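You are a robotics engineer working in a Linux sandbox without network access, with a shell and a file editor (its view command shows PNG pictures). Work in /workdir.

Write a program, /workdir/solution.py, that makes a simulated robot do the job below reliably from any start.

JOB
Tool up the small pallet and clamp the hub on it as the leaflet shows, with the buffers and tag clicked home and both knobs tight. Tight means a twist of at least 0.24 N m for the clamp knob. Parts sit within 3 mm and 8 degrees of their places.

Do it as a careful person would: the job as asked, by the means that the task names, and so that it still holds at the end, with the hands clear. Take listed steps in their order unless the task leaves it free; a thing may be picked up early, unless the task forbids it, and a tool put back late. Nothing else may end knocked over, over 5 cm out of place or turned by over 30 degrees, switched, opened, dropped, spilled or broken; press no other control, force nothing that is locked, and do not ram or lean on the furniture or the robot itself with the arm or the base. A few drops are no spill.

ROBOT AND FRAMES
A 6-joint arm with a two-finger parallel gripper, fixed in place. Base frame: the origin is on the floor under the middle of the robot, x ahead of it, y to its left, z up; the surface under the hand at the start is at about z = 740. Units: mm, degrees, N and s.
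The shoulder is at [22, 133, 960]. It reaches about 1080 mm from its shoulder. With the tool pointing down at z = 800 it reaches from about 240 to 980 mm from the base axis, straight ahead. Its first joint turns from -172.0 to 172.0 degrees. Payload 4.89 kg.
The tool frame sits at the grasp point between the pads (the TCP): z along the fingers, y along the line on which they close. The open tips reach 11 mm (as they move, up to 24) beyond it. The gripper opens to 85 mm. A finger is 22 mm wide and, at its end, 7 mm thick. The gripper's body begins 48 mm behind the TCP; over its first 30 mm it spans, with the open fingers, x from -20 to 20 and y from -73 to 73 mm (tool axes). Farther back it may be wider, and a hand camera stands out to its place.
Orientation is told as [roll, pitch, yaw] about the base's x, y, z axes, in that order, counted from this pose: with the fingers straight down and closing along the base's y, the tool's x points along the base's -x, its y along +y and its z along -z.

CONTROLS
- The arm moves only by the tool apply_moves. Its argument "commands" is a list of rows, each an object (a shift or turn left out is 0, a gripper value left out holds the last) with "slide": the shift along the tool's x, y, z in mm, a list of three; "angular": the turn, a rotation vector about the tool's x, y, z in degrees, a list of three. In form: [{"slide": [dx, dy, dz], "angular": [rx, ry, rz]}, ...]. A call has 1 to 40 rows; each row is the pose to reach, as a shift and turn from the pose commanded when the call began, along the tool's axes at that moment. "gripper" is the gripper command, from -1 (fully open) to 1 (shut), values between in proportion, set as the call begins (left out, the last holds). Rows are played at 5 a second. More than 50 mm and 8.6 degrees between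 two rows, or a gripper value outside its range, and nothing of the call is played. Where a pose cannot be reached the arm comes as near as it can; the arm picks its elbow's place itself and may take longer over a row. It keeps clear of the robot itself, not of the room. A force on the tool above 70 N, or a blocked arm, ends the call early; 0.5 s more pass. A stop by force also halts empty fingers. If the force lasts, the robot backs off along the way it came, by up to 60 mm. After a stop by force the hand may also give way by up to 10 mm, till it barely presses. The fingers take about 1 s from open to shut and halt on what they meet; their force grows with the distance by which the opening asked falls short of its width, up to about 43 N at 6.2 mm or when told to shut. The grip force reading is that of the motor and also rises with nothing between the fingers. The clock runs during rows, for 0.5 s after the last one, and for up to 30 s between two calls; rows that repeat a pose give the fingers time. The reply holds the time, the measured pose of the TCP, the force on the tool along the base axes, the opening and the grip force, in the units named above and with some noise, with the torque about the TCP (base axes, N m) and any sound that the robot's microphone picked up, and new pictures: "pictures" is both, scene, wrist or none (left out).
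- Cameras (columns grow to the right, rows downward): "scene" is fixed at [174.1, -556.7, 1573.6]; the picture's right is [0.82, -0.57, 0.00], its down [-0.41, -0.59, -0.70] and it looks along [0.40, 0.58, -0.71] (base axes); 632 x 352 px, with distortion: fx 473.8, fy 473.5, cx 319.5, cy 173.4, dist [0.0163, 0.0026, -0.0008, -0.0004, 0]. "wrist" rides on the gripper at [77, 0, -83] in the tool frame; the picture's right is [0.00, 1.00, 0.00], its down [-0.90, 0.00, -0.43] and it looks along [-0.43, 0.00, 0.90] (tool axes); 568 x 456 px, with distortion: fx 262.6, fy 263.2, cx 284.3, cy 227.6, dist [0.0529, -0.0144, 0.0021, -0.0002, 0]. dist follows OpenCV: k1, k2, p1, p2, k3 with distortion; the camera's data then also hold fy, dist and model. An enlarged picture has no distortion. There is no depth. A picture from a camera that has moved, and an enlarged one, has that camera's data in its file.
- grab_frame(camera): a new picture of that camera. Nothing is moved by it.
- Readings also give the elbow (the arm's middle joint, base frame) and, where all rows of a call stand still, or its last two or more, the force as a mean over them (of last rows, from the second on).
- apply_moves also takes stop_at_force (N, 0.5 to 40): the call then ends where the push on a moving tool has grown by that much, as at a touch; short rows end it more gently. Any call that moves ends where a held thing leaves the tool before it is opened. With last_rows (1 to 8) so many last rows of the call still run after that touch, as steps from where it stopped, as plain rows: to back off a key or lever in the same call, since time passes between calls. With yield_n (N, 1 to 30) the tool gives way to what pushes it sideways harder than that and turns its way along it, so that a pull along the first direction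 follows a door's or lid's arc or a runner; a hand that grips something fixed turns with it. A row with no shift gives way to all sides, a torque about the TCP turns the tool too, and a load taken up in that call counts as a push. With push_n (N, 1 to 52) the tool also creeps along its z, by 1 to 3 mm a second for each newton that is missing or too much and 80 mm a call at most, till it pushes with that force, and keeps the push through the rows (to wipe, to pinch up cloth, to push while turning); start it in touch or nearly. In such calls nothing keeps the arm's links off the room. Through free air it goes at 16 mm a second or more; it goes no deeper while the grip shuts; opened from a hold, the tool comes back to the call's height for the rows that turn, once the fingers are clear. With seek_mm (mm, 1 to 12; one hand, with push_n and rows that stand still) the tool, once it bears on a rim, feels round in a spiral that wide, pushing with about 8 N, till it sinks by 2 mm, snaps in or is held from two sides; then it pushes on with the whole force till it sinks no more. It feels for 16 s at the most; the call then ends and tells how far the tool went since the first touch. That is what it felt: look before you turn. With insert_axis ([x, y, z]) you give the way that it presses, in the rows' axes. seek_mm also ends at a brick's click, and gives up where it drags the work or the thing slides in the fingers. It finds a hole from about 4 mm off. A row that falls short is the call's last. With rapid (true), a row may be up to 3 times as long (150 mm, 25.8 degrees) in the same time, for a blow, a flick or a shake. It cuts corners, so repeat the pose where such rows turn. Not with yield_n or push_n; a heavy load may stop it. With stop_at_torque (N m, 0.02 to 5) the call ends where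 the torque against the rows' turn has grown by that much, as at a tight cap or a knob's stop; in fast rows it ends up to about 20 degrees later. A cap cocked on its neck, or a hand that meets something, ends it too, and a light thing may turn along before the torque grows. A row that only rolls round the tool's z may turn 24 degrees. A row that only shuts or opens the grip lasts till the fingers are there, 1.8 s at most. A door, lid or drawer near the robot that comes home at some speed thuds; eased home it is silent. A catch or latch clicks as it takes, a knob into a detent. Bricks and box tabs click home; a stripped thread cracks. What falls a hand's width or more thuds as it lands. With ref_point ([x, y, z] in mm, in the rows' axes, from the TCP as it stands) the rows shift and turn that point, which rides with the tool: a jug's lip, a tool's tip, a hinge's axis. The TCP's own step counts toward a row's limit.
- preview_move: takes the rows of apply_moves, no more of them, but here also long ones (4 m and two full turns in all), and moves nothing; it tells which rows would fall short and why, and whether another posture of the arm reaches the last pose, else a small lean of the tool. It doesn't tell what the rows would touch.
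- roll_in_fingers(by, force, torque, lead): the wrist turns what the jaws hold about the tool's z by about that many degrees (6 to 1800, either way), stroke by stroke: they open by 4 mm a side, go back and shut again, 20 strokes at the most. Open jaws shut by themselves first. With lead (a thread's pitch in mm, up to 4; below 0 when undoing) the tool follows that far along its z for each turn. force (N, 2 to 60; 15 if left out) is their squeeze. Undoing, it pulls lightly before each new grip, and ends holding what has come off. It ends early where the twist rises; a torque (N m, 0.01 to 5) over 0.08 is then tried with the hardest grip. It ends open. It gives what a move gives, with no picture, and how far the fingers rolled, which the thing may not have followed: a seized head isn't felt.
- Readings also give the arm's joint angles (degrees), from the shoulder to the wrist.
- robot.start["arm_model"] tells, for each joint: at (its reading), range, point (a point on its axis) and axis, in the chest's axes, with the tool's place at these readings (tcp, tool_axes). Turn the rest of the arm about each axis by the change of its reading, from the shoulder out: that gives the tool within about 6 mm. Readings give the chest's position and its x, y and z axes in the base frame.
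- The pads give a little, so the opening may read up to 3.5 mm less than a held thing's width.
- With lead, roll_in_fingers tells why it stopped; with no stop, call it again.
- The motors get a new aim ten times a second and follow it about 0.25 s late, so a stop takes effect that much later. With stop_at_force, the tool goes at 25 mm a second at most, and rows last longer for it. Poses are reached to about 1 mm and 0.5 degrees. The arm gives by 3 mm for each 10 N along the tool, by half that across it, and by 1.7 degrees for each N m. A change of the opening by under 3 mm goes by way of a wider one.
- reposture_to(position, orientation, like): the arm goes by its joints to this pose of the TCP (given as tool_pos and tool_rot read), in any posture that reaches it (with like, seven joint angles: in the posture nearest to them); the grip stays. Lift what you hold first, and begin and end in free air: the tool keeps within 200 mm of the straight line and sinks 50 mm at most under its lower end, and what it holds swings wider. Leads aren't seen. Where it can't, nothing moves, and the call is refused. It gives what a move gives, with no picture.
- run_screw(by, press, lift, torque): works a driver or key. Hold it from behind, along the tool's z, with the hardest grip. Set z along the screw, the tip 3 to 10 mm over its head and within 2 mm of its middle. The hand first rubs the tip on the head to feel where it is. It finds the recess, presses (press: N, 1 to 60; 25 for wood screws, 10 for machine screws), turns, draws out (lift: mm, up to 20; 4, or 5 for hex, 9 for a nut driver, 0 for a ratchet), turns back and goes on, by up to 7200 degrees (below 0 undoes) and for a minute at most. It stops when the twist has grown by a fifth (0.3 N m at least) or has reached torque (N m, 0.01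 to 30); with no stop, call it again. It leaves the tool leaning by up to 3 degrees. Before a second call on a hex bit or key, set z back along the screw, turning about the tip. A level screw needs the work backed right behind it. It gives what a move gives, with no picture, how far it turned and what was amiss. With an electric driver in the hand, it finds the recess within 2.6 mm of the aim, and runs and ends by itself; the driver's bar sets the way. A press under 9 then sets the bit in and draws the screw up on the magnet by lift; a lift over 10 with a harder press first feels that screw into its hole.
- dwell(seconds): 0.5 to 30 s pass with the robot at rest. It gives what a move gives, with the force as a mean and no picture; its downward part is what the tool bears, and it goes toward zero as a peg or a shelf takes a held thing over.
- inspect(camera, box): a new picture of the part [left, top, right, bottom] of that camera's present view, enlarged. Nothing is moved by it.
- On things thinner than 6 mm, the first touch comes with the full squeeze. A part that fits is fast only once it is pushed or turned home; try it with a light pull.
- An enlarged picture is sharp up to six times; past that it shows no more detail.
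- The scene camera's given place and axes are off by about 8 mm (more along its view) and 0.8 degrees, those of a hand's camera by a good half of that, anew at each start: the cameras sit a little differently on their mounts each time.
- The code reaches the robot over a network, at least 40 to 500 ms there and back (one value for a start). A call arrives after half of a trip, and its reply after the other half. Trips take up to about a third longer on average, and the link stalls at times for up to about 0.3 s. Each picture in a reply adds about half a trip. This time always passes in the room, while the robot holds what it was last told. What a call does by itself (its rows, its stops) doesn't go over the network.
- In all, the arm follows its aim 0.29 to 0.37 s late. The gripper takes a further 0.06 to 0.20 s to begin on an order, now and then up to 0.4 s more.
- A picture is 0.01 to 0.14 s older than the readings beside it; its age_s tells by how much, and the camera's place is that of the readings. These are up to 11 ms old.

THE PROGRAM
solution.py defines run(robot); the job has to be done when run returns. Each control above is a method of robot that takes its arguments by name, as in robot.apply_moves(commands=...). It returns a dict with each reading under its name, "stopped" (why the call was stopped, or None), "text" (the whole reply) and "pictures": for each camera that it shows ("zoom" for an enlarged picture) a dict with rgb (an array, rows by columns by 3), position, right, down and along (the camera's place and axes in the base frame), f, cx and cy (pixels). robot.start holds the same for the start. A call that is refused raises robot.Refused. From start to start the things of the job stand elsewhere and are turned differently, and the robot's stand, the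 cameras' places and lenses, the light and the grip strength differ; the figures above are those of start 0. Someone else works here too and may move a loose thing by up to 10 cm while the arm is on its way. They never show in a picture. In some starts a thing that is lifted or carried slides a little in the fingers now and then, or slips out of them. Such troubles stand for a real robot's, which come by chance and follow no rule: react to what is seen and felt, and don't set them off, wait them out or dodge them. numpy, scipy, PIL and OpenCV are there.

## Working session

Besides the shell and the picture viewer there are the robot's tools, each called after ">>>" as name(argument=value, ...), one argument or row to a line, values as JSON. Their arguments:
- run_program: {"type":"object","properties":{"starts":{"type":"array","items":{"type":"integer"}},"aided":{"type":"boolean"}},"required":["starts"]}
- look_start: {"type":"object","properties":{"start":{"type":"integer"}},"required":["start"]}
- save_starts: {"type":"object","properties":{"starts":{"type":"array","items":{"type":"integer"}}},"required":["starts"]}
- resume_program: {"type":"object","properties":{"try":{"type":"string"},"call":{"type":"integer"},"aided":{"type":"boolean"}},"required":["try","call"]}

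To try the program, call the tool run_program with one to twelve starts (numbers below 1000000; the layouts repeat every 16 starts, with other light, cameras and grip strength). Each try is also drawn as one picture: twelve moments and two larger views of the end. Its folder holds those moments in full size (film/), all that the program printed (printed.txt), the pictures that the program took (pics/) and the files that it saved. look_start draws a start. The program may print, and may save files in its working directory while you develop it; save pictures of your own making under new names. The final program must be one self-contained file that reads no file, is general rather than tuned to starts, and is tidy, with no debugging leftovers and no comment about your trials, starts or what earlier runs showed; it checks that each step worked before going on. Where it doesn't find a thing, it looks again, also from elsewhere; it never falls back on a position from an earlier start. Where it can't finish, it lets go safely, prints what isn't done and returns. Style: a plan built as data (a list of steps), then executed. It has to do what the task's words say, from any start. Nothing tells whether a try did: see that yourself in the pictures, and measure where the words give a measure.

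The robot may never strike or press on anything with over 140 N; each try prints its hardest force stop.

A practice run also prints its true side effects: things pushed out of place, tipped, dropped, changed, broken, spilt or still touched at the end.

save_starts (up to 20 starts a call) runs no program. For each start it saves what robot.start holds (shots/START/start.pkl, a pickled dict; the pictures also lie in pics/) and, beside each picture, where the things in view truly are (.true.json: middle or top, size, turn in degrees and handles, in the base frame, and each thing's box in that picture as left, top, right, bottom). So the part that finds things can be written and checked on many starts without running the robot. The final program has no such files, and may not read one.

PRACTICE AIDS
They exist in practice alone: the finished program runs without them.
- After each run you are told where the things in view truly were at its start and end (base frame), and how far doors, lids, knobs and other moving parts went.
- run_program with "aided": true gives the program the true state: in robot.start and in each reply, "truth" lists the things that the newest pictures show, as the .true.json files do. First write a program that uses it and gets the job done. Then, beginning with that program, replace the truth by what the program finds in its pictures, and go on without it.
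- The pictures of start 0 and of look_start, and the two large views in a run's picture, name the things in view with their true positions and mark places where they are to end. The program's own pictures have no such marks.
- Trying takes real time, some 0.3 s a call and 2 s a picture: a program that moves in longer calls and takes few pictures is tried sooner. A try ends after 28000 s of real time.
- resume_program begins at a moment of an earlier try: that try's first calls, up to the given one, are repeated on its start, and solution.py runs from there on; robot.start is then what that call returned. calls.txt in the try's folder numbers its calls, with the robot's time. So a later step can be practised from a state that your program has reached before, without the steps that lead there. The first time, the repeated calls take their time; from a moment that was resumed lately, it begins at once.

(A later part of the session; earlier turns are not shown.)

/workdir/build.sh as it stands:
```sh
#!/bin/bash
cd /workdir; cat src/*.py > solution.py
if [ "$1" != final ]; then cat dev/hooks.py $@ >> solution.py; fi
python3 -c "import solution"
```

```bash
cd /workdir && cat src/00_head.py src/10_shapes.py
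```

```text
"""Tools up the small pallet and clamps the hub on it, in the order of the leaflet.

Things are found by fitting their edges to pictures of the wrist camera, which is first
calibrated on the pallet. Lengths are in mm, angles in degrees, poses are 4 x 4 matrices.
"""
import copy
from dataclasses import dataclass
from functools import cached_property
from itertools import islice, product

import cv2
import numpy as np
from scipy.optimize import least_squares
from scipy.spatial import ConvexHull, cKDTree
from scipy.spatial.transform import Rotation

UP = np.array([0.0, 0.0, 1.0])
TABLE_Z = 740.0


class Setback(Exception):
    """A step did not work this time, and may be tried again."""


# ---------------------------------------------------------------- poses

def pose(at=(0, 0, 0), rot=None):
    result = np.eye(4)
    result[:3, 3] = at
    if rot is not None:
        result[:3, :3] = rot
    return result


def turn(x=0.0, y=0.0, z=0.0):
    return Rotation.from_rotvec([x, y, z], degrees=True).as_matrix()


def rotvec(rot):
    return Rotation.from_matrix(rot[:3, :3]).as_rotvec(degrees=True)


def inverse(frame):
    return pose(-frame[:3, :3].T @ frame[:3, 3], frame[:3, :3].T)


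def carry(frame, points):
    return np.asarray(points, float) @ frame[:3, :3].T + frame[:3, 3]


def shifted(frame, by):
    return pose(frame[:3, 3] + by, frame[:3, :3])


def heading(vector):
    return np.degrees(np.arctan2(vector[1], vector[0]))


def lean(frame):
    """The angle between a frame's z and the vertical."""
    return np.degrees(np.arccos(np.clip(frame[2, 2], -1, 1)))


def is_upright(frame):
    return lean(frame) < 5


def is_level(frame):
    """Whether a frame is upright or upside down."""
    return abs(frame[2, 2]) > 0.99


def facing(frame):
    """The heading of a level frame's x, or else of its z."""
    return heading(frame[:3, 0 if is_level(frame) else 2])


def best(entries):
    """The entry that begins with the highest score."""
    return max(entries, key=lambda entry: entry[0])


def wrap(angle, period=360.0):
    return (angle + period / 2) % period - period / 2


def length(vectors):
    return np.linalg.norm(vectors, axis=-1)


def unit(vectors):
    return vectors / np.maximum(length(vectors), 1e-9)[..., None]


def compass(count, start=0.0):
    """Level unit vectors, evenly spread."""
    angles = np.radians(start + np.arange(count) * 360 / count)
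    return np.c_[np.cos(angles), np.sin(angles), np.zeros(count)]


def grid(centre, reach, step):
    """A level square of points, as rows (y) by columns (x) by 3."""
    ticks = np.arange(-round(reach / step), round(reach / step) + 1) * step
    x, y = np.meshgrid(ticks, ticks)
    return np.stack([x, y, 0 * x], -1) + np.asarray(centre, float)


# ---------------------------------------------------------------- shapes

def circle_edge(radius, z, at=(0, 0), bright=0):
    """Edge rows: point, tangent, and the way to the brighter side where that is known."""
    spokes = compass(int(np.clip(4 * radius, 8, 60)))
    return np.c_[radius * spokes + [*at, z], np.cross(UP, spokes), bright * spokes]


def line_edge(start, end, spacing, bright=0):
    count = max(2, int(length(end - start) / spacing))
    points = np.linspace(start, end, 2 * count + 1)[1::2]
    tangent = np.tile(unit(end - start), (count, 1))
    return np.c_[points, tangent, bright * np.cross(tangent, UP)]


class Shape:
    """A turned profile [(radius, z)] and/or a prism (corners, low, high), with its edges."""

    def __init__(self, profile=(), prism=None, circles=(), bright=0):
        self.profile = np.array(profile, float).reshape(-1, 2)
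        self.prism = prism
        edges = [circle_edge(*circle) for circle in circles]
        hull = [radius * compass(24) + z * UP for radius, z in self.profile]
        if prism:
            corners, low, high = prism
            corners = np.c_[corners, np.zeros(len(corners))]
            corners = corners[np.argsort(heading(corners.T))]
            following = np.roll(corners, -1, 0)
            self.sectors = heading(corners.T)
            self.walls = unit(np.cross(following - corners, UP))
            self.wall_gaps = (self.walls * corners).sum(1)
            for z in (low, high):
                hull.append(corners + z * UP)
                edges += [line_edge(a + z * UP, b + z * UP, 4 if bright else 2, bright)
                          for a, b in zip(corners, following)]
        self.edges = np.vstack(edges)
        self.hull = np.vstack(hull)
        self.height = self.hull[:, 2].max()
        self.middle = (self.hull[:, 2].min() + self.height) / 2 * UP
        self.size = length(self.hull - self.middle).max()

    def holds(self, points, inset=0.12):
        """Which points lie inside."""
        z = points[..., 2]
        inside = np.zeros(z.shape, bool)
        if len(self.profile):
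            radii, levels = self.profile.T
            limit = np.minimum(np.interp(z - inset, levels, radii, 0, 0),
                               np.interp(z + inset, levels, radii, 0, 0))
            inside |= np.hypot(points[..., 0], points[..., 1]) < limit - inset
        if self.prism:
            wall = np.searchsorted(self.sectors, heading(np.moveaxis(points, -1, 0))) - 1
            inside |= (((points * self.walls[wall]).sum(-1) < self.wall_gaps[wall] - inset)
                       & (z > self.prism[1] + inset) & (z < self.prism[2] - inset))
        return inside

    def hides(self, points, eye):
        """Which points the shape hides from the eye."""
        rays = unit(eye - points)
        nearest = ((self.middle - points) * rays).sum(1)
        half = self.size ** 2 - length(self.middle - points) ** 2 + nearest ** 2
        passing = np.flatnonzero((half > 0) & (nearest + np.sqrt(np.abs(half)) > 0.5))
        nearest, half = nearest[passing, None], np.sqrt(half[passing, None])
        entry = np.maximum(nearest - half, 0.5)
        steps = entry + (nearest + half - entry) * np.linspace(0, 1, 24) ** 1.7
        hidden = np.zeros(len(points), bool)
        hidden[passing] = self.holds(
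            points[passing, None] + steps[..., None] * rays[passing, None]).any(1)
        return hidden

    def outline(self, eye):
        """Edge rows of the creases, and of the lines where the eye grazes a turned face."""
        rows = [self.edges]
        for (r0, z0), (r1, z1) in zip(self.profile, self.profile[1:]):
            if z1 - z0 < 2:
                continue
            graze = (r0 + (r1 - r0) * (eye[2] - z0) / (z1 - z0)) / max(length(eye[:2]), 1e-6)
            for sign in (-1, 1) if abs(graze) < 0.9 else ():
                spoke = compass(1, heading(eye) + sign * np.degrees(np.arccos(graze)))[0]
                start, end = r0 * spoke + z0 * UP, r1 * spoke + z1 * UP
                across = length(np.cross(unit(end - start), unit(eye - start)))
                rows.append(line_edge(start, end, 1.2 / max(across, 0.05)))
        return np.vstack(rows)

    def filling(self, step):
        """Points all through the shape."""
        ticks = [np.arange(low + step / 2, high, step)
                 for low, high in zip(self.hull.min(0), self.hull.max(0))]
        points = np.stack(np.meshgrid(*ticks), -1).reshape(-1, 3)
        return points[self.holds(points, 0)]

    @cached_property
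    def skin(self):
        """Points all over the surface."""
        points = self.filling(3.0)
        shell = points[~self.holds(points, 2.5)]
        bands = [np.interp(z, *self.profile.T[::-1]) * compass(16) + z * UP
                 for z in (np.linspace(*self.profile[[0, -1], 1], 16) if len(self.profile) else ())]
        return np.vstack([shell, self.edges[:, :3], *bands])

    @cached_property
    def lies(self):
        """The poses, other than upright, in which the shape can rest on a level surface."""
        rim = self.hull[:, 1:] if not len(self.profile) else self.hull[:, ::2]
        hull, centre_of_mass = ConvexHull(rim), self.filling(1.0).mean(0)[1:]
        result = []
        for (a, b), (*normal, gap) in zip(rim[hull.simplices], hull.equations):
            balance = (centre_of_mass - a) @ unit(b - a)
            if (normal[0] > -1e-6 and normal[1] > -0.99 and length(b - a) > 7
                    and -0.5 < balance < length(b - a) + 0.5):
                result.append(pose(-gap * UP, turn(x=-90 - heading(normal))))
        return result


def box(size_x, size_y, low, high, bright=0):
    corners = [(x * size_x / 2, y * size_y / 2) for x in (-1, 1) for y in (-1, 1)]
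    return Shape(prism=(corners, low, high), bright=bright)


def mirrored(corners):
    return [(x, side * y) for x, y in corners for side in (-1, 1)]


@dataclass(frozen=True, eq=False)
class Part:
    name: str
    shape: Shape
    colour: str
    width: float           # between the fingers
    waist: float           # the height at which it is held
    clarity: float         # the score that its edges reach in a good picture
    period: float = 0      # the turn after which it looks the same; 0 if it is round
    flats: float = 0       # the turn between the ways in which it can be held; 0 for any

    @property
    def rests(self):
        """The ways in which it can rest; a plain prism is the same either way up."""
        return [pose()] + [lie for lie in self.shape.lies
                           if len(self.shape.profile) or lean(lie) < 170]


BUFFER = Part("corner buffer", Shape(
    [(3.2, 0), (4, 1.2), (4, 9), (10.4, 9), (11, 9.8), (11, 23), (9, 27)],
    circles=[(3.9, 1.2), (10.9, 9.8), (10.95, 23), (9, 26.8)]), "yellow", 22, 17.5, 0.72)
TAG = Part("data tag", Shape(
    [(5, 0), (6, 1.2), (6, 8), (12.6, 8), (13, 8.5), (13, 20), (12, 21)],
    circles=[(5.9, 1.2), (12.9, 8.3), (12.95, 19.9), (9.2, 21), (8.2, 21), (6, 21), (5, 21)]),
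    "green", 26, 16, 0.82)
CENTRE_PIN = Part("centre pin", Shape(
    [(4, 0), (5, 1.5), (5, 9), (8.6, 9), (9.5, 10.3), (9.5, 38), (6, 46)],
    circles=[(4.9, 1.5), (9.4, 10.3), (9.5, 38), (6.1, 45.7), (5.9, 46)]), "grey", 19, 26, 0.52)
INDEX_PIN = Part("index pin", Shape(
    [(2.2, 0), (3, 1), (3, 9), (5.2, 9), (6, 10), (6, 22.4), (5.4, 23), (3.3, 23), (3.3, 31),
     (1.5, 36)], circles=[(2.9, 1), (5.95, 10), (5.95, 22.5), (1.5, 36)]), "red", 12, 17.5, 0.58)
REST_PAD = Part("rest pad", Shape(
    [(3.2, 0), (4, 1.2), (4, 9), (7.2, 9), (8, 9.8), (8, 23.7), (7, 25)],
    circles=[(3.9, 1.2), (7.95, 9.8), (7.95, 23.7), (7, 25)]), "brass", 16, 17.5, 0.68)
HEEL_POST = Part("heel post", Shape(
    [(4, 0), (5, 1.2), (5, 9), (7, 9), (8, 10), (8, 36.4), (7.6, 37), (3, 37), (3, 41), (1.5, 44)],
    circles=[(4.9, 1.2), (7.9, 10), (7.8, 36.8), (3, 37), (1.5, 44)]), "grey", 16, 26, 0.54)
HUB = Part("flanged hub", Shape(
    [(47.7, 0), (47.9, 12), (20, 12), (20, 32)],
    circles=[(47.7, 0), (47.8, 12), (19.9, 32), (10.1, 32, (0, 0), 1)]
    + [(4.1, 12, 35 * spoke[:2], 1) for spoke in compass(4)]), "grey", 40, 21, 0.85, period=90)
STRAP = Part("strap clamp", Shape(
    prism=(mirrored([(-36.8, 6), (-25, 11.9), (35, 11.9), (36.8, 10)]), 0, 12),
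    circles=[(4.9, 12, (-7, 0), 1), (4, 12, (25, 0), 1)]),
    "blue", 24, 7.5, 0.8, period=360, flats=90)
KNOB = Part("clamp knob", Shape(
    [(9, 0), (9, 12)], prism=(np.r_[16.9 * compass(12, 15), 15.3 * compass(12)][:, :2], 12, 26),
    circles=[(9, 0), (4.3, 0), (4.3, 26)]), "orange", 33, 18.5, 0.74, period=30, flats=30)

DECK = 16.0  # the height of the pallet's top
CORNER_HOLES = [(-106, -68), (106, -68), (106, 68), (-106, 68)]
TAG_HOLE, CENTRE_HOLE, INDEX_HOLE = (-56, -66), (0, 0), (0, -35)
PAD_HOLES = [(0, 36), (-31.18, -18), (31.18, -18)]
POST_HOLES = [(-96, 0), (96, 0)]
STUDS = [(-64, 0), (64, 0)]
RINGS = ([(hole, 5.55) for hole in CORNER_HOLES + PAD_HOLES]
         + [(hole, 6.55) for hole in POST_HOLES + [CENTRE_HOLE]]
         + [(TAG_HOLE, 7.55), (INDEX_HOLE, 4.55)])
PLATE = Shape(
    prism=(mirrored([(-125, 77.5), (-115, 87.5), (115, 87.5), (125, 77.5)]), 0, DECK), bright=1,
    circles=[(radius - 0.75 * side, DECK, hole, side)
             for hole, radius in RINGS for side in (-1, 1)])
STUD = Shape([(4, 0), (4, 47.6), (3.1, 49)], circles=[(3.1, 49)])
BARE_PALLET = [(PLATE, pose())] + [(STUD, pose((*stud, DECK))) for stud in STUDS]

LEAFLET = [(box(297, 420, -1, 0, bright=-1), pose(rot=turn(y=-62)) @ pose((148.5, 0, 0)))]
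LEAFLET_FACE = carry(LEAFLET[0][1], grid((0, 0, 0), 1, 0.04).reshape(-1, 3) * [148.5, 210, 0])


def beyond_plate(points):
    """How far points in the pallet's frame lie beyond its outline."""
    return (np.abs(points) - PLATE.hull.max(0))[..., :2].max(-1)


def alone(part):
    """A model is a list of shapes with their poses; this is the model of one part."""
    return [(part.shape, pose())]
```

```bash
cd /workdir && cat src/30_arm.py src/40_bench.py
```

```text
# ---------------------------------------------------------------- the arm

POINTING_DOWN = np.diag([-1.0, 1.0, -1.0])


def tool_rotation(yaw, tilt=0.0, roll=0.0):
    """A positive tilt lowers the camera, a negative one raises it."""
    return turn(z=yaw) @ turn(y=-tilt) @ turn(x=roll) @ POINTING_DOWN


class Arm:
    """Moves the robot, and keeps track of the pose that it was last told."""

    def __init__(self, robot):
        self.robot = robot
        self.reply = robot.start
        self.sounds = []
        self.forget_aim()
        model = robot.start["arm_model"]
        points, axes = np.array(model["point"]), np.array(model["axis"])
        self.shoulder = points[0] + robot.start["chest position"]
        self.offset = (points[6] - points[0]) @ axes[1]
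        self.upper_arm = length(np.cross(points[3] - points[1], axes[1]))
        self.forearm = length(np.cross(points[4] - points[3], axes[1]))
        self.wrist = abs((points[6] - points[5]) @ axes[5])
        self.hand = (model["tcp"] - points[5]) @ axes[6]
        self.roll_limit = min(np.abs(model["range"][6])) - 3

    @property
    def tool(self):
        roll, pitch, yaw = self.reply["tool_rot"]
        return pose(self.reply["tool_pos"], tool_rotation(yaw, -pitch, roll))

    @property
    def opening(self):
        return self.reply["opening"]

    def bearing(self, point):
        return heading(point - self.shoulder)

    def radius(self, point):
        return length((point - self.shoulder)[..., :2])

    def around(self, radius, bearing, z):
        return np.r_[self.shoulder[:2] + radius * compass(1, bearing)[0, :2], z]

    def posture(self, tool):
        """The last joint's angle and balls that cover the links, or None out of reach."""
        along = tool[:3, 2]
        head = tool[:3, 3] - self.hand * along
        if self.radius(head) < 290:
            return None
        swing = self.bearing(head) - np.degrees(np.arcsin(self.offset / self.radius(head)))
        ahead, side = compass(4, swing)[:2]
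        outward = unit(np.cross(along, side))
        wrist = head - self.wrist * outward - self.offset * side
        span = length(wrist - self.shoulder)
        roll = heading([-outward @ tool[:3, 0], outward @ tool[:3, 1]])
        if (not 200 < span < self.upper_arm + self.forearm - 4 or abs(along @ side) > 0.93
                or abs(roll) > self.roll_limit or (wrist - self.shoulder) @ ahead < 130):
            return None
        line = unit(wrist - self.shoulder)
        foot = (self.upper_arm ** 2 - self.forearm ** 2 + span ** 2) / (2 * span)
        elbow = (self.shoulder + foot * line
                 + np.sqrt(self.upper_arm ** 2 - foot ** 2) * np.cross(line, side))
        centres = np.vstack([np.linspace(wrist, elbow, 10),
                             np.linspace(wrist - 25 * side, wrist + self.offset * side, 6),
                             np.linspace(head - (self.wrist + 25) * outward, head, 5),
                             np.linspace(head - 25 * along, head + 100 * along, 5)])
        return roll, np.c_[centres, np.full(len(centres), 47.0)]

    def sweep(self, start, end):
        """Poses from start to end, round the base, that keep the wrist off its stops."""
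        def coordinates(tool):
            roll, pitch, yaw = Rotation.from_matrix(
                tool[:3, :3] @ POINTING_DOWN).as_euler("xyz", degrees=True)
            at, posture = tool[:3, 3], self.posture(tool)
            joint = posture[0] if posture else self.reply["joint angles"][-1]
            spin = wrap(yaw - self.bearing(at) + joint) - joint
            return np.array([self.radius(at), self.bearing(at), at[2], spin, -pitch, roll])

        first, last = coordinates(start), coordinates(end)
        count = 2 + int(np.max(np.abs(last - first) / [15, 1.5, 15, 8, 5, 5]))
        return [pose(self.around(radius, bearing, z), tool_rotation(bearing + spin, tilt, roll))
                for radius, bearing, z, spin, tilt, roll in np.linspace(first, last, count)[1:]]

    def follow(self, path, pace=36.0, **options):
        """Goes through the poses at up to pace mm a row; tells why it stopped, if it did."""
        path = [self.aim] + list(path)
        legs = [inverse(a) @ b for a, b in zip(path, path[1:])]
        ends = np.cumsum([0] + [max(length(leg[:3, 3]) / pace, length(rotvec(leg)) / 7.5, 1e-6)
                                for leg in legs])
        easing = [gap / pace for gap in (0.0, 2.5, 11.0, 28.0)
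                  if gap / pace < min(1, ends[-1] / 2)]
        cruise = np.linspace(easing[-1], ends[-1] - easing[-1],
                             2 + int(ends[-1] - 2 * easing[-1]))[1:-1]
        rows = []
        for moment in np.r_[easing[1:], cruise, ends[-1] - easing[::-1]]:
            leg = min(np.searchsorted(ends, moment), len(legs)) - 1
            share = (moment - ends[leg]) / (ends[leg + 1] - ends[leg])
            rows.append(path[leg] @ pose(share * legs[leg][:3, 3],
                                         turn(*share * rotvec(legs[leg]))))
        while rows:
            steps = [inverse(self.aim) @ row for row in rows[:40]]
            count = next((i for i, step in enumerate(steps) if length(rotvec(step)) > 150), 40)
            commands = [{"slide": step[:3, 3].tolist(), "angular": rotvec(step).tolist()}
                        for step in steps[:count]]
            self.call("apply_moves", commands=commands, **options)
            if self.reply["stopped"]:
                self.forget_aim()
                return self.reply["stopped"]
            spread = np.eye(6)
            spread[:3, 3:] = np.radians(np.cross((rows[:count][-1] - self.aim)[:3, 3], np.eye(3)))
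            self.doubt = spread @ self.doubt @ spread.T + np.diag(np.repeat([0.04, 0.01], 3) ** 2)
            self.aim, rows = rows[:count][-1], rows[count:]
        return self.correct_aim(turned=length(rotvec(inverse(path[0]) @ path[-1])) > 1)

    def forget_aim(self):
        self.aim, self.doubt = self.tool, np.diag(np.repeat([1.0, 0.4], 3) ** 2)

    def correct_aim(self, turned):
        """Filters the scatter of single moves out of what is known of the commanded pose."""
        miss = np.r_[(self.tool - self.aim)[:3, 3], rotvec(self.tool @ inverse(self.aim))]
        if length(miss[:3]) > 4 + 3 * np.sqrt(np.trace(self.doubt[:3, :3])) or length(miss[3:]) > 2:
            self.forget_aim()
            return "the pose was not reached"
        scatter = np.diag(np.repeat([0.4, 0.25 if turned else 2.0], 3) ** 2)
        gain = self.doubt @ np.linalg.inv(self.doubt + scatter)
        change = gain @ miss
        self.aim = pose(self.aim[:3, 3] + change[:3], turn(*change[3:]) @ self.aim[:3, :3])
        self.doubt = self.doubt - gain @ self.doubt
        return None

    def go(self, path, pace=36.0, **options):
        stopped = self.follow(path, pace, **options)
        if stopped:
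            raise Setback(f"a move ended early ({stopped})")

    def grip(self, width):
        command = float(np.clip(1 - width / 42.5, -1, 1))
        self.call("apply_moves", commands=[{}], gripper=command)

    def call(self, control, **arguments):
        try:
            self.reply = getattr(self.robot, control)(**arguments)
        except self.robot.Refused as refusal:
            raise Setback(f"the robot refused a move ({refusal})") from refusal
        if self.reply.get("heard"):
            self.sounds.append(str(self.reply["heard"]))
        return self.reply["stopped"]


# ---------------------------------------------------------------- the bench

def hand_balls(opening):
    """Balls (x, y, z, radius) in the tool frame that cover the gripper and its camera."""
    half, tip = opening / 2, finger_reach(opening)
    balls = [(0, y, -68, 21) for y in (-50, -25, 0, 25, 50)]
    balls += [(0, 0, -100, 42), (0, 0, -130, 42), (83, 0, -96, 31), (55, 0, -115, 24)]
    for side in (-1, 1):
        balls += [(x, side * (half + 3.5), tip - back, 3.5)
                  for x in (-8, -4, 0, 4, 8) for back in (3.5, 8, 14, 20, 27, 34)]
        for x in (-4, 4):
            balls += [(x, side * (half + 9), tip - back, 5) for back in (13, 20, 27, 34)]
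            balls += [(x, side * (half + 13), tip - 47, 12)]
            balls += [(x, side * y, z, 15)
                      for y, z in np.linspace((half + 22, tip - 56), (55, -64), 3)]
    return np.array(balls, float)


@dataclass(eq=False)
class Sighting:
    part: Part
    frame: np.ndarray
    score: float

    @property
    def middle(self):
        return carry(self.frame, self.part.shape.middle)


class Bench:
    """What is known of the table: where things are, and how to move among them."""

    def __init__(self, robot, parts):
        self.arm = Arm(robot)
        self.wanted = list(parts)
        self.lens = robot.start["pictures"]["wrist"]
        self.mount, self.tint = np.zeros(7), np.ones(3)
        self.camera_in_tool = inverse(self.arm.tool) @ View(self.lens, self.mount, self.tint).given
        scene = robot.start["pictures"]["scene"]
        self.centre = (scene["position"]
                       + scene["along"] * (TABLE_Z - scene["position"][2]) / scene["along"][2])
        self.table, self.scans = TABLE_Z, 0
        self.pallet = self.leaflet = None
        self.assembly = list(BARE_PALLET)
        self.clutter = self.boards = self.occupied = np.zeros((0, 3))
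        self.loose, self.dismissed = [], []
        self.held = None  # a Sighting in the tool frame

    def on_table(self, point):
        return np.r_[point[:2], self.table]

    def picture(self, box_):
        reply = self.arm.robot.inspect(camera="wrist", box=[int(round(edge)) for edge in box_])
        view = View(reply["pictures"]["zoom"], self.mount, self.tint)
        view.tool = view.given @ inverse(self.camera_in_tool)
        view.screens = finger_model(view.tool, self.arm.opening)
        return view

    def look(self, point, radius):
        """An enlarged picture of what lies within radius of the point."""
        height, width = self.lens["rgb"].shape[:2]
        camera = self.arm.tool @ self.camera_in_tool @ pose(self.mount[:3], turn(*self.mount[3:6]))
        local = carry(inverse(camera), point)
        middle = [self.lens["cx"], self.lens["cy"]] + self.lens["f"] * local[:2] / local[2]
        half = np.clip(self.lens["f"] * radius / local[2], height / 12, height / 2.1)
        half = np.array([half * width / height, half])
        middle = np.clip(middle, half, [width, height] - half)
        return self.picture([*(middle - half), *(middle + half)])

    def look_wide(self):
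        """Two overlapping pictures that cover the camera's view beyond the fingertips."""
        height, width = self.lens["rgb"].shape[:2]
        return [self.picture([left * width, 0.09 * height, (left + 0.53) * width, 0.62 * height])
                for left in (0, 0.47)]

    def fixtures(self):
        placed = [(self.assembly, self.pallet), (LEAFLET, self.leaflet)]
        return [(shape, frame @ place) for model, frame in placed if frame is not None
                for shape, place in model]

    def obstacles(self, without=None):
        points = [self.clutter, [(0, 0, 0)]]
        points += [carry(other.frame, other.part.shape.skin)
                   for other in self.loose if other is not without]
        if self.pallet is not None:
            points += [carry(self.pallet @ place, shape.skin) for shape, place in self.assembly]
        if self.leaflet is not None:
            points.append(carry(self.leaflet, LEAFLET_FACE))
        return cKDTree(np.vstack(points), balanced_tree=False, compact_nodes=False)

    def clearance(self, tool, balls, obstacles, enough=20.0):
        """The gap that the arm and these balls on the tool leave; -inf out of reach."""
        posture = self.arm.posture(tool)
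        if posture is None:
            return -np.inf
        balls = np.vstack([np.c_[carry(tool, balls[:, :3]), balls[:, 3]], posture[1]])
        bulky = balls[:, 3] > 6
        gaps = [enough, np.min(balls[bulky, 2] - balls[bulky, 3]) - self.table]
        for group in (balls[bulky], balls[~bulky]):
            centres, radii = group[:, :3], group[:, 3]
            distances = obstacles.query(centres, distance_upper_bound=enough + radii.max())[0]
            gaps.append(np.min(distances - radii))
        return min(gaps)

    def moving_balls(self):
        balls = hand_balls(self.arm.opening)
        if self.held:
            points = carry(self.held.frame, self.held.part.shape.skin)
            points = points[::max(1, len(points) // 150)]
            balls = np.vstack([balls, np.c_[points, np.ones(len(points))]])
        return balls

    def waypoint(self, tool, z, radius):
        """The pose raised to z and drawn in to radius, or as far as the arm's reach demands."""
        at = tool[:3, 3]
        for drawn in np.arange(min(radius, self.arm.radius(at)), 300, -10):
            result = pose(self.arm.around(drawn, self.arm.bearing(at), max(z, at[2])), tool[:3, :3])
            if self.arm.posture(result):
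                return result
        return tool

    def way_out(self, tool, balls, obstacles):
        """The end of the clearest straight way from this pose into the open."""
        def merit(way):
            gaps = [self.clearance(shifted(tool, share * way), balls, obstacles, 80.0)
                    for share in np.linspace(0.1, 1, 10)]
            return 10 * min(*gaps, 15) + gaps[-1]

        return shifted(tool, max((140 * spoke + rise * UP for spoke in compass(12)
                                  for rise in (10, 50, 120)), key=merit))

    def routes(self, goal, balls, obstacles):
        """Lists of stops that lead to the goal: straight, ever higher, and by a way out first."""
        start = self.arm.aim
        for leave, enter in ((False, False), (True, False), (False, True), (True, True)):
            first = self.way_out(start, balls, obstacles) if leave else start
            last = self.way_out(goal, balls, obstacles) if enter else goal
            for height, radius in product((0, 110, 150, 200, 270, 340), (np.inf, 800, 650)):
                z = max(height + self.table, min(first[2, 3], last[2, 3]))
                up = [self.waypoint(first, z, np.inf), self.waypoint(first, z, radius)]
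                down = [self.waypoint(last, z, radius), self.waypoint(last, z, np.inf)]
                yield [start, first, *up, *down, last, goal]

    def travel(self, goal):
        """Goes to the goal by the first route that is well clear, or else by the clearest."""
        arm, balls, obstacles = self.arm, self.moving_balls(), self.obstacles()
        ends = [(self.clearance(end, balls, obstacles), end[:2, 3]) for end in (arm.aim, goal)]
        if ends[1][0] < 0:
            raise Setback("the place is out of reach")

        def shortfall(tool):
            wanted = min(15.0, *(max(gap, -10) - 1.5 + 0.2 * length(tool[:2, 3] - at)
                                 for gap, at in ends))
            return (wanted - self.clearance(tool, balls, obstacles)) / max(wanted, 3)

        least, chosen = 0.8, None
        for stops in self.routes(goal, balls, obstacles):
            path = [tool for a, b in zip(stops, stops[1:]) if not np.allclose(a, b)
                    for tool in arm.sweep(a, b)] or [goal]
            if all(shortfall(tool) < least for tool in path):
                least, chosen = max(map(shortfall, path)), path
            if least <= 0:
                break
        if chosen is None:
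            raise Setback("no clear route was found")
        arm.go(chosen)

    def visit(self, choices):
        """Goes to the first of these poses that is in reach and well clear; tells if one was."""
        balls, obstacles = self.moving_balls(), self.obstacles()
        goal = next((tool for tool in choices if self.clearance(tool, balls, obstacles) > 15), None)
        if goal is not None:
            self.travel(goal)
        return goal is not None

    def viewpoints(self, point, offsets, rotations=()):
        """Tool poses that have the point at one of these places in the tool frame."""
        bearing = self.arm.bearing(point)
        spares = [tool_rotation(bearing + spin, tilt) for spin, tilt in
                  ((0, 0), (60, 0), (-60, 0), (150, 0), (-160, 0), (0, 15), (0, 30), (0, 42))]
        return [pose(point - rotation @ offset, rotation)
                for group in (rotations, spares) for offset in offsets for rotation in group]

    def scan(self):
        """Pictures of the whole table from three arcs round the base, from new places each time."""
        arm, views = self.arm, []
        spread, inward = [(1.0, 0), (0.75, 60), (1.2, 25)][self.scans % 3]
        self.scans += 1
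        arm.grip(85)
        middle = arm.bearing(self.centre)
        for radius, tilt, turns in ((440, 0, (-42, 0, 42)), (640, 0, (48, 16, -16, -48)),
                                    (830, 11, (-50, -30, -10, 10, 30, 50))):
            for bearing in middle + spread * np.array(turns):
                if self.visit([pose(arm.around(radius - inward, bearing, TABLE_Z + 315),
                                    tool_rotation(bearing, tilt))]):
                    views += self.look_wide()
        return views

    def scan_near(self, point):
        """Pictures of the surroundings of the point, from several sides."""
        views = []
        if not self.held:
            self.arm.grip(85)
        for ahead, aside in ((-70, -80), (-70, 80), (50, 0)):
            if self.visit(self.viewpoints(point, [(ahead, aside, 290), (ahead, aside, 230)])):
                views += self.look_wide()
        if not views:
            raise Setback("the place cannot be seen")
        return views

    def calibrate_camera(self):
        views, deck = [], carry(self.pallet, DECK * UP)
        for spin, tilt, offset in ((0, 0, (40, 90, 170)), (0, 0, (40, -90, 170)),
                                   (-100, 15, (20, 0, 190)), (0, -15, (30, 0, 150)),
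                                   (80, 0, (20, 0, 230)), (150, 0, (10, 0, 170))):
            rotation = tool_rotation(self.arm.bearing(deck) + spin, tilt)
            tool = pose(deck - rotation @ offset, rotation)
            if self.visit([tool, shifted(tool, 70 * UP)]):
                views.append(self.look(deck, 140))
        if len(views) < 4:
            raise Setback("the pallet cannot be seen from enough sides")
        mount, pallet, misfit = calibrate(views, self.pallet)
        if misfit > 0.6:
            raise Setback("the camera could not be calibrated on the pallet")
        self.mount, self.table = mount, pallet[2, 3]
        self.pallet = orient_pallet([view.remount(mount) for view in views], self.assembly,
                                    pose(pallet[:3, 3], turn(z=heading(pallet[:3, 0]))))[1]

    def centre_camera(self):
        """Refines the calibration, so that the held part shows midway between the fingers.

        The camera is swung about a point at the distance from which it was calibrated.
        """
        pivot = pose(180 * UP)
        _, aside, depth = carry(inverse(pivot) @ self.held.frame, self.held.part.waist * UP)
        angle = np.degrees(np.clip(0.7 * aside, -0.6, 0.6) / depth)
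        swing = pivot @ pose(rot=turn(x=angle)) @ inverse(pivot)
        mount = (inverse(self.camera_in_tool) @ swing @ self.camera_in_tool
                 @ pose(self.mount[:3], turn(*self.mount[3:6])))
        self.mount = np.r_[mount[:3, 3], rotvec(mount), self.mount[6]]
        self.held.frame[1, 3] -= np.radians(angle) * depth

    def map_clutter(self, views):
        """Marks what is large and not of the table's colour as an obstacle."""
        def patches(masks, height, width):
            points = grid(self.on_table(self.centre) + height * UP, 750, 3.0)
            found = np.uint8(blend(views, masks, points)[0] > 0.6)
            brush = cv2.getStructuringElement(cv2.MORPH_ELLIPSE, (width // 3,) * 2)
            _, labels, stats, _ = cv2.connectedComponentsWithStats(
                cv2.morphologyEx(found, cv2.MORPH_OPEN, brush))
            points = points[(labels > 0) & (stats[labels, cv2.CC_STAT_AREA] * 9 > 2600)]
            return points[self.off_pallet(points) > 0.5 * height]

        self.boards = patches([view.colour("wood") for view in views], 18, 15)
        dark = patches([np.float32(view.shade() < 0.5) for view in views], 50, 15)
        flat = patches([view.colour("blue") for view in views], 4, 45)
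        self.clutter = np.vstack([flat, self.boards, self.boards - 7 * UP, self.boards - 14 * UP]
                                 + [dark - drop * UP for drop in range(0, 50, 10)])

    def is_bare(self, points):
        """Which points lie within the stretch of table on which things have been seen."""
        hull = ConvexHull(self.occupied[:, :2]).equations
        return (points[:, :2] @ hull[:, :2].T + hull[:, 2]).max(1) < 0

    def off_pallet(self, points):
        return beyond_plate(carry(inverse(self.pallet), points))

    def floors(self, point):
        """The heights at which something may rest here: on the table, or on or in a plate."""
        off_hole = min(length(carry(inverse(self.pallet), point)[:2] - hole) for hole, _ in RINGS)
        off_board = np.min(length(self.boards[:, :2] - point[:2]), initial=np.inf)
        heights = [(0, self.off_pallet(point) > -10), (DECK, self.off_pallet(point) < 8),
                   (DECK - 9, off_hole < 12), (18, off_board < 8), (8.5, off_board < 8)]
        return [self.table + height for height, possible in heights if possible]

    def take_stock(self, views, centre, reach, fallen=None):
        """Renews the list of loose parts round about centre; the fallen kind may lie in any way."""
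        views = [view.behind(self.fixtures()[1:]) for view in views]
        centre = self.on_table(centre)
        found = [old for old in self.loose if np.abs(old.middle - centre)[:2].max() > reach - 10
                 or len(nearest_views(views, old.middle, 2)) < 2
                 or not (is_upright(old.frame) or old.part is fallen)]
        for part in dict.fromkeys(self.wanted):
            rests = part.rests if part is fallen else [pose()]
            for score, frame in detect(views, part, centre, reach, rests, self.floors):
                new = Sighting(part, frame, score)
                doubts = sum(old.part is part and length(old.middle - new.middle) < 25
                             for old in self.dismissed)
                new.score -= 0.12 * doubts
                if new.score > 0.58 and not self.is_fitted(new):
                    found.append(new)
        self.loose = []
        for new in sorted(found, key=lambda sighting: -sighting.score):
            if self.lacks(new.part) and all(
                    length(new.middle - other.middle) > 0.45 * (new.part.width + other.part.width)
                    for other in self.loose):
                self.loose.append(new)

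    def is_fitted(self, sighting):
        """Whether the sighting takes up the room of a stud, or of a part that is in its place."""
        own = inverse(self.pallet) @ sighting.frame
        return any(shape.holds(carry(inverse(place) @ own, sighting.part.shape.middle))
                   or sighting.part.shape.holds(carry(inverse(own) @ place, shape.skin), 2.5).any()
                   for shape, place in self.assembly[1:])

    def lacks(self, part, score=0.0):
        """Whether fewer parts of the kind have been seen, at that score, than are still wanted."""
        return (sum(seen.part is part and seen.score > score for seen in self.loose)
                < self.wanted.count(part))

    def search_round(self, point, part):
        self.take_stock(self.scan_near(self.on_table(point)), point, 240, fallen=part)

    def survey(self, fallen=None):
        """Looks over the whole table, and calibrates the camera if that is still to do."""
        views = self.scan()
        if self.leaflet is None or not self.mount.any():
            pixels = np.vstack([view.rgb[::8, ::8].reshape(-1, 3) for view in views]) + 1.0
            self.tint = np.median(pixels / pixels.mean(1, keepdims=True), 0)
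            for view in views:
                view.tint = self.tint
            score, pallet = find_pallet(views, self.assembly, self.on_table(self.centre), 600)
            if score < 0.18:
                raise Setback("the pallet was not found")
            self.pallet, self.centre = pallet, self.on_table(pallet[:3, 3])
            self.leaflet = find_leaflet(views, self.centre, self.arm.bearing(self.centre))[1]
            self.calibrate_camera()
            for view in views:
                view.remount(self.mount)
            self.leaflet = find_leaflet(views, self.centre, self.arm.bearing(self.centre))[1]
        self.map_clutter([view.behind(self.fixtures()[1:]) for view in views])
        self.loose = []
        self.take_stock(views, self.centre, 750, fallen)
        self.occupied = np.vstack([self.occupied, carry(self.pallet, PLATE.hull)]
                                  + [seen.middle for seen in self.loose if seen.score > 0.8])

    def past_held(self, view):
        """The view, with the part in the hand as a screen."""
        held = self.held
        return view.behind([(held.part.shape, view.tool @ held.frame)]) if held else view

    def track_pallet(self, views):
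        """Renews the pallet's pose; if it is not where it was, finds it again and gives way."""
        views = [self.past_held(view) for view in views]
        frame = match(views[-1:], self.assembly, self.pallet, 8, 1.0, 900)[1]
        frame = fit(views, self.assembly, frame, (3, 3, 0.7, 0, 0, 2), (3, 1.5, 0.8, 0.4, 0.4))[1]
        if min(match([view], self.assembly, frame, 1, 1.0, 900)[0] for view in views) > 0.4:
            self.pallet = frame
            return
        centre = self.on_table(self.pallet[:3, 3])
        views = [self.past_held(view) for view in self.scan_near(centre)]
        score, frame = find_pallet(views, self.assembly, centre, 350)
        if score > 0.35:
            self.pallet = frame
        raise Setback("the pallet was not where it had been")
```

```bash
cd /workdir && cat src/20_vision.py
```

```text
# ---------------------------------------------------------------- pictures

COLOURS = {  # hue, its tolerance, the least and the most saturation
    "yellow": (52, 14, 0.5, 1), "brass": (48, 14, 0.35, 0.9), "green": (140, 35, 0.25, 1),
    "red": (0, 14, 0.45, 1), "orange": (18, 13, 0.45, 1), "blue": (220, 22, 0.3, 1),
    "grey": (0, 181, 0, 0.28), "wood": (42, 22, 0.2, 1)}
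FINGER, KNUCKLE, LINKAGE = box(22, 14, -38, 0), box(28, 26, -54, -36), box(40, 60, -100, -52)


def finger_reach(opening):
    """How far the fingertips stand beyond the tool point."""
    return np.interp(opening, [0, 20, 34, 50, 68, 85], [24, 24.1, 23.2, 21, 17, 11])


def finger_model(tool, opening):
    return [(shape, tool @ pose((0, side * (opening / 2 + shape.hull[:, 1].max()),
                                 finger_reach(opening))))
            for shape in (FINGER, KNUCKLE, LINKAGE) for side in (-1, 1)]


def packed(image):
    """The image in hundredths, which takes half of the memory."""
    return np.int16(np.rint(100 * np.minimum(image, 327)))


def sample(image, pixels):
    """The image's values at pixels of any shape; zero outside."""
    flat = pixels.reshape(-1, 2).astype(np.float32)
    padded = np.pad(flat, ((0, 512 - len(flat) % 512), (0, 0))).reshape(-1, 512, 2)
    values = cv2.remap(image, padded, None, cv2.INTER_LINEAR).reshape(-1, *image.shape[2:])
    values = values[:len(flat)] / np.float32(100 if image.dtype == np.int16 else 1)
    return values.reshape(*pixels.shape[:-1], *image.shape[2:])


class View:
    """An undistorted picture with its camera, and the shapes known to stand in its way."""

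    def __init__(self, picture, mount, tint, screens=()):
        self.rgb, self.tint = np.asarray(picture["rgb"]), tint
        axes = np.c_[picture["right"], picture["down"], picture["along"]]
        self.given = pose(picture["position"], Rotation.from_matrix(axes).as_matrix())
        self.given_f = picture["f"]
        self.centre = np.array([picture["cx"], picture["cy"]])
        self.screens = list(screens)
        self.tool = None
        self.cache = {}
        self.remount(mount)

    def remount(self, mount):
        """Corrects the camera by a shift, a turn and a change of focal length in per cent."""
        self.camera = self.given @ pose(mount[:3], turn(*mount[3:6]))
        self.eye = self.camera[:3, 3]
        self.f = self.given_f * (1 + mount[6] / 100)
        return self

    def behind(self, screens):
        other = copy.copy(self)
        other.screens = self.screens + list(screens)
        return other

    def project(self, points):
        local = (points - self.eye) @ self.camera[:3, :3]
        return self.centre + self.f * local[..., :2] / np.maximum(local[..., 2:], 1)

    def scale(self, point):
        """Pixels to the mm."""
        return self.f / max((point - self.eye) @ self.camera[:3, 2], 1)

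    def frames(self, points, border=3):
        pixels = self.project(points)
        return ((pixels > border) & (pixels < np.array(self.rgb.shape[1::-1]) - 1 - border)).all(-1)

    def shows(self, points, screens=()):
        seen = self.frames(points)
        for shape, frame in [*screens, *self.screens]:
            back = inverse(frame)
            seen[seen] = ~shape.hides(carry(back, points[seen]), carry(back, self.eye))
        return seen

    def open_area(self):
        """A mask of the pixels that no screen covers."""
        key = ("open", len(self.screens))
        if key not in self.cache:
            self.cache[key] = np.ones(self.rgb.shape[:2], np.uint8)
            for shape, frame in self.screens:
                corners = np.clip(self.project(carry(frame, shape.hull)), -2e4, 2e4)
                cv2.fillConvexPoly(self.cache[key], cv2.convexHull(np.int32(corners)), 0)
        return self.cache[key]

    def contour(self, model, frame, count=None):
        """The model's edge points in sight, their normals in the picture, and their polarity."""
        placed = [(shape, frame @ place) for shape, place in model]
        rows = []
        for shape, place in placed:
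            own = shape.outline(carry(inverse(place), self.eye)).reshape(-1, 3, 3) @ place[:3, :3].T
            own[:, 0] += place[:3, 3]
            rows.append(own)
        rows = np.vstack(rows)
        rows = rows[::max(1, len(rows) // count) if count else 1]
        points, tangents, brighter = rows[self.shows(rows[:, 0], placed)].transpose(1, 0, 2)
        pixels = self.project(points)
        normals = unit(self.project(points + 0.1 * tangents) - pixels)[:, ::-1] * [1, -1]
        polarity = np.sign(((self.project(points + 0.1 * brighter) - pixels) * normals).sum(1))
        return points, normals, polarity * brighter.any(1)

    def blurred(self, blur):
        """The picture without its colour cast, spread by blur px."""
        return cv2.GaussianBlur(self.rgb / np.float32(self.tint), (0, 0), blur)

    def colour(self, name):
        """A mask of the pixels of that colour."""
        if name not in self.cache:
            hue, saturation, value = cv2.split(cv2.cvtColor(self.blurred(0.8), cv2.COLOR_RGB2HSV))
            middle, tolerance, least, most = COLOURS[name]
            self.cache[name] = np.uint8((np.abs(wrap(hue - middle)) < tolerance) & (value > 22)
                                        & (saturation >= least) & (saturation <= most))
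        return self.cache[name]

    def shade(self):
        """Brightness, as a share of the table's."""
        grey = self.blurred(1.0).max(2)
        light = grey > 0.55 * np.percentile(grey, 85)
        return grey / np.float32(np.median(grey[light]))

    def edge_field(self, blur):
        """Edges as vectors at twice their angle, each no longer than one, spread by blur px."""
        octave = round(2 * np.log2(max(blur, 0.7))) / 2
        if octave not in self.cache:
            blur = 2 ** octave
            smooth = self.blurred(blur)
            gx, gy = (cv2.Sobel(smooth, -1, *order) * (blur / 8) for order in ((1, 0), (0, 1)))
            power = (gx ** 2 + gy ** 2).sum(2)
            field = np.dstack([(gx ** 2 - gy ** 2).sum(2), (2 * gx * gy).sum(2)])
            self.cache[octave] = packed(field / (power + 1.5 + 4 * np.median(power))[..., None])
        return self.cache[octave]

    def find_edges(self, points, normals, polarity, reach):
        """How far along each normal the best edge lies, in px, and how distinct it is."""
        count = int(np.ceil(reach * 2)) + 2
        steps = np.arange(-count, count + 1) / 2
        pixels = self.project(points)[:, None] + steps[:, None] * normals[:, None]
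        sideways = normals[:, None, ::-1] * [1, -1]
        if "smooth" not in self.cache:
            self.cache["smooth"] = packed(self.blurred(0.7))
        profile = sum(sample(self.cache["smooth"], pixels + k * sideways) for k in (-1, 0, 1)) / 3
        slope = profile[:, 2:] - profile[:, :-2]
        strength = np.sqrt((slope ** 2).mean(2)) * (slope.sum(2) * polarity[:, None] >= 0)
        before, here, after = strength[:, :-2], strength[:, 1:-1], strength[:, 2:]
        merit = np.sqrt(here) * (here >= before) * (here > after)
        top = np.arange(len(points)), (merit * np.exp(-(steps[2:-2] / reach) ** 2)).argmax(1)
        bend = np.maximum(2 * here[top] - before[top] - after[top], 1e-6)
        offsets = steps[2:-2][top[1]] + np.clip((after[top] - before[top]) / bend, -1, 1) / 4
        power = merit[top] ** 4
        return offsets, power / (power + 2.5)


def score_map(views, model, frame, reach, step, count):
    """How well the model's edges agree with the views, over a level square of shifts."""
    shifts = grid((0, 0, 0), reach, step)
    total, weight = np.zeros(shifts.shape[:2]), min(0.15 * count, 30)
    for view in views:
        points, normals, _ = view.contour(model, frame, count)
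        if len(points):
            field = view.edge_field(0.5 * step * view.scale(frame[:3, 3]))
            doubled = np.c_[normals[:, 0] ** 2 - normals[:, 1] ** 2, 2 * normals.prod(1)]
            edges = sample(field, view.project(points + shifts[:, :, None]))
            total += np.einsum("yxpk,pk->yx", edges, doubled)
            weight += len(points)
    return total / weight


def match(views, model, frame, reach, step, count=70):
    """The best score within reach of the frame, and the pose there."""
    scores = score_map(views, model, frame, reach, step, count)
    shifts = grid((0, 0, 0), reach, step).reshape(-1, 3)
    return scores.max(), shifted(frame, shifts[scores.argmax()])


def match_turned(views, part, frame, yaws, reach, step, count=200):
    """As match, with the part also turned about its middle by each of the yaws."""
    middle = pose(carry(frame, part.shape.middle))
    yaws = yaws if part.period or not is_level(frame) else [0]
    return best(match(views, alone(part), middle @ pose(rot=turn(z=yaw)) @ inverse(middle) @ frame,
                      reach, step, count) for yaw in yaws)


def fit(views, model, frame, slack, reaches=(1.5, 0.8, 0.4, 0.4), axes=None):
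    """Draws the model onto the edges in the views; gives the share found and the pose.

    slack tells how far it may be off along and about each of the axes (by default the
    base's, at the model's origin).
    """
    axes = pose(frame[:3, 3]) if axes is None else axes
    stiffness = 1 / np.maximum(slack, 1e-4) ** 2
    change, share, now = np.zeros(6), 0.0, frame
    for reach in reaches:
        slopes, gaps, weights, spreads = [], [], [], []
        for view in views:
            points, normals, polarity = view.contour(model, now)
            if not len(points):
                continue
            scale = view.scale(points.mean(0))
            offsets, distinct = view.find_edges(points, normals, polarity, max(reach * scale, 1.5))
            ways = [np.broadcast_to(axis, points.shape) for axis in axes[:3, :3].T]
            ways += [np.radians(np.cross(axis, points - axes[:3, 3])) for axis in axes[:3, :3].T]
            moves = view.project(points + 0.01 * np.array(ways)) - view.project(points)
            slopes.append((moves * normals).sum(2).T / 0.01 / scale)
            gaps.append(offsets / scale)
            weights.append(distinct)
            spreads.append(np.full(len(points), max(0.45 * reach, 0.6 / scale)))
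        if not slopes:
            return 0.0, frame
        slopes, gaps, weights, spreads = map(np.concatenate, (slopes, gaps, weights, spreads))
        step = np.zeros(6)
        for _ in range(6):
            trust = weights / (spreads ** 2 + (gaps - slopes @ step) ** 2) / 4
            step = np.linalg.solve((slopes.T * trust) @ slopes + np.diag(stiffness),
                                   slopes.T @ (trust * gaps) - stiffness * change)
        change += step
        share = np.sum(weights * np.exp(-((gaps - slopes @ step) / spreads) ** 2 / 4))
        share /= len(gaps) + 5
        now = axes @ pose(change[:3], turn(*change[3:])) @ inverse(axes) @ frame
    return share, now


def blend(views, images, points):
    """The mean over the views of each one's image at these points, and how many show them."""
    total, count = 0, 0
    for view, image in zip(views, images):
        pixels = view.project(points)
        shown = sample(view.open_area(), pixels)
        total, count = total + shown * sample(image, pixels), count + shown
    return total / np.maximum(count, 1), count


def peaks(values, spacing, least, most):
    """The indices of the highest local maxima of a map."""
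    tops = (values == cv2.dilate(values, np.ones((spacing, spacing)))) & (values > least)
    chosen = []
    for index in sorted(map(tuple, np.argwhere(tops)), key=lambda index: -values[index]):
        if len(chosen) < most and all(length(np.subtract(index, c)) > spacing / 2 for c in chosen):
            chosen.append(index)
    return chosen


def nearest_views(views, point, most):
    views = sorted((view for view in views if view.frames(point, 12)),
                   key=lambda view: length(view.eye - point))
    return list(islice((view for view in views if view.shows(point[None])), most))


def coloured_spots(views, part, centre, reach):
    """Places where the part's colour shows, or for a grey part, grey edges."""
    points = grid(centre + 12 * UP, reach, 3.0)
    masks = [view.colour(part.colour) for view in views]
    if part.colour == "grey":
        masks = [cv2.erode(mask, np.ones((5, 5))) * length(view.edge_field(1.0))
                 for view, mask in zip(views, masks)]
    amount = blend(views, masks, points)[0]
    blur = part.shape.size / 9
    spot = cv2.GaussianBlur(amount, (0, 0), blur) - cv2.GaussianBlur(amount, (0, 0), 3 * blur)
    return [points[index] for index in peaks(spot, 7, 0.03, 40 if part.colour == "grey" else 20)]


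def outlined_spots(views, part, centre, reach):
    """Places where edges show that suit the part standing on the table."""
    step, half = 1.6, 18
    scores = np.block([[score_map(nearest_views(views, tile + part.shape.middle, 3), alone(part),
                                  pose(tile), half * step, step, 50) for tile in row]
                       for row in grid(centre, reach, (2 * half + 1) * step)])
    points = grid(centre + 12 * UP, len(scores) // 2 * step, step)
    return [points[index] for index in peaks(scores, 13, 0.18, 35)]


def colour_weight(views, part, frame):
    """One if the part's place in the views has its colour, else less."""
    points = carry(frame, np.vstack([share * part.width * compass(6) + part.waist * UP
                                     for share in (0.2, 0.3, 0.4)]))
    shown = np.concatenate([
        sample(view.colour(part.colour), view.project(points))[view.shows(points)]
        for view in views])
    share = shown.sum() / max(len(shown), 1)
    return np.interp(share, (0.6, 0.85) if part.colour == "grey" else (0, 0.4), (0.2, 1))


def likeness(views, part, frame, slack=(3, 3, 0.8, 0, 0, 3)):
    """How like the part the views look near the frame (about one if it is there), and its pose."""
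    share, frame = fit(views, alone(part), frame, slack, axes=pose(carry(frame, part.shape.middle)))
    score = max(match(views, alone(part), frame, 0, 0.8, 200)[0], 0)
    return np.sqrt(score / part.clarity * share / 0.75) * colour_weight(views, part, frame), frame


def recognise(views, part, spot, rests, floors):
    """The likeness and pose of the way of resting at this spot that suits the views best."""
    found = []
    for rest in rests:
        period = part.period if is_level(rest) else 360
        base = shifted(rest, -carry(rest, part.shape.middle) * [1, 1, 0])
        for floor in floors:
            rough = [match(views[:3], alone(part), pose((*spot[:2], floor), turn(z=yaw)) @ base,
                           8 + 0.4 * part.shape.size, 2.0, 60)
                     for yaw in np.arange(0, max(period, 1), 10 if period == 30 else 15)]
            for _, frame in sorted(rough, key=lambda entry: -entry[0])[:1 + len(rough) // 8]:
                frame = match_turned(views, part, frame, (-6, -3, 0, 3, 6), 2.4, 0.8)[1]
                found.append(likeness(views, part, frame))
    score, frame = best(found)
    if score > 0.45 and is_level(frame) and 0 < part.period < 360:
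        frame = match_turned(views, part, frame, np.arange(0, part.period, 3), 0, 0.8)[1]
        score, frame = likeness(views, part, frame)
    if len(rests) > 1 and len(views) > 1 and 0.3 < score < 0.85:
        propped = frame
        for _ in range(3):
            other, propped = likeness(views, part, propped, (3, 3, 4, 10, 10, 5))
        if other > max(0.85, score + 0.15):
            return other, propped
    return score, frame


def detect(views, part, centre, reach, rests, floors):
    """Scored poses, best first, of the part resting in the given ways round about centre."""
    spots = outlined_spots(views, part, centre, reach) if part.colour == "grey" else []
    if not spots or len(rests) > 1:
        spots += coloured_spots(views, part, centre, reach)
    found = []
    for spot in spots:
        near = nearest_views(views, spot, 4)
        if near:
            found.append(recognise(near, part, spot, rests, floors(spot)))
    distinct = []
    for score, frame in sorted(found, key=lambda entry: -entry[0]):
        middle = carry(frame, part.shape.middle)
        if all(length(middle - carry(other, part.shape.middle)) > 0.9 * part.width
               for _, other in distinct):
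            distinct.append((score, frame))
    return distinct


def orient_pallet(views, model, frame):
    """The score and pose of the pallet, turned end for end if its holes fit better so."""
    return best((np.mean([match([view], model, way, 4, 1.0, 900)[0] for view in views]), way)
                for way in (frame, frame @ pose(rot=turn(z=180))))


def find_pallet(views, model, centre, reach):
    """The score and pose of the pallet, which shows as a dark rectangle."""
    points = grid(centre + DECK * UP, reach, 4.0)
    dark, count = blend(views, [np.float32(view.shade() < 0.56) for view in views], points)
    dark = np.float32((dark - 0.4) * (count > 0.5))
    tries = []
    for yaw in range(0, 180, 3):
        beyond = beyond_plate(grid((0, 0, 0), 180, 4.0) @ turn(z=yaw))
        response = cv2.filter2D(dark, -1, np.float32(2.0 * (beyond < 0) - (beyond < 25)))
        tries.append((response.max(), yaw, points.reshape(-1, 3)[response.argmax()] - DECK * UP))
    _, yaw, at = best(tries)
    near = sorted(views, key=lambda view: -view.frames(at + PLATE.hull / 2).sum())[:3]
    rough = [match(near, model, pose(at, turn(z=yaw + change)), 8, 2.0, 250)
             for change in np.arange(-4.5, 5, 1.5)]
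    frame = best(rough)[1]
    return orient_pallet(near, model, fit(near, model, frame, (3, 3, 3, 0, 0, 2), (3, 2, 1, 1))[1])


def find_leaflet(views, centre, bearing):
    """The score and pose of the leaflet, which stands beyond centre and faces about this way."""
    beyond = centre + 300 * compass(1, bearing)[0]
    tries = []
    for yaw in bearing + np.arange(-48, 49, 4):
        for at in grid(beyond, 160, 160).reshape(-1, 3):
            frame = pose(at, turn(z=yaw))
            near = sorted(views, key=lambda view: -view.frames(carry(frame, LEAFLET_FACE)).sum())
            tries.append(match(near[:6], LEAFLET, frame, 80, 10.0, 40))
    finals = []
    for _, frame in sorted(tries, key=lambda entry: -entry[0])[:8]:
        frame = fit(views, LEAFLET, frame, (15, 15, 0, 0, 0, 4), (16, 12, 8, 5, 3))[1]
        finals.append(match(views, LEAFLET, frame, 3, 3.0, 300))
    return best(finals)


def calibrate(views, pallet):
    """The camera's correction, the pallet's pose and the misfit in px, from views of the rings."""
    holes = np.array([(*hole, DECK) for hole, _ in RINGS])
    unknowns = np.zeros(13)
    spread = np.array([5, 5, 5, 0.6, 0.6, 0.6, 1, 20, 20, 20, 0.3, 0.3, 5])

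    def placed(values):
        return pallet @ pose(values[7:10], turn(*values[10:]))

    def misses(values, sightings):
        gaps = [view.remount(values).project(carry(placed(values), holes[seen])) - pixels
                for view, seen, pixels in sightings]
        return np.r_[np.concatenate(gaps).ravel() / 0.3, values / spread]

    for reach in (16, 4):
        sightings = []
        for view in views:
            view.remount(unknowns)
            start = match([view], BARE_PALLET, placed(unknowns), reach, 2.0, 400)[1]
            share, frame = fit([view], BARE_PALLET, start, (5, 5, 10, 2, 2, 3), (4, 3, 2, 1, 1, 1))
            seen = view.shows(carry(frame, holes))
            if share > 0.5:
                sightings.append((view, seen, view.project(carry(frame, holes[seen]))))
        if len(sightings) < len(views) - 1:
            return unknowns[:7], pallet, np.inf
        solution = least_squares(misses, unknowns, args=(sightings,), x_scale=spread)
        unknowns = solution.x
    return unknowns[:7], placed(unknowns), 0.3 * np.std(solution.fun[:-13])
```

```bash
cd /workdir && ./build.sh final && grep -nE "DEV|_wrap|pickle|open\(|truth|print\(" solution.py; wc -l solution.py; python3 -m pyflakes solution.py 2>&1 | head; cp solution.py /tmp/final_a.py; rm -rf /tmp/src_a; cp -r src /tmp/src_a; df -h /workdir | tail -1
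```

```text
1681:        print(f"The {KNOB.name} at {step.at} took a twist of {taken:.2f} N m.")
1791:            print(f"Setback: {setback}.")
1807:        print(f"Not done: {step.action} the {step.part.name} at {step.at} on the pallet.")
1809:        print("The pallet is tooled up, and the hub is clamped.")
1809 solution.py
python3.13: No module named pyflakes
/dev/vda        252G  4.7G   77G   6% /
```

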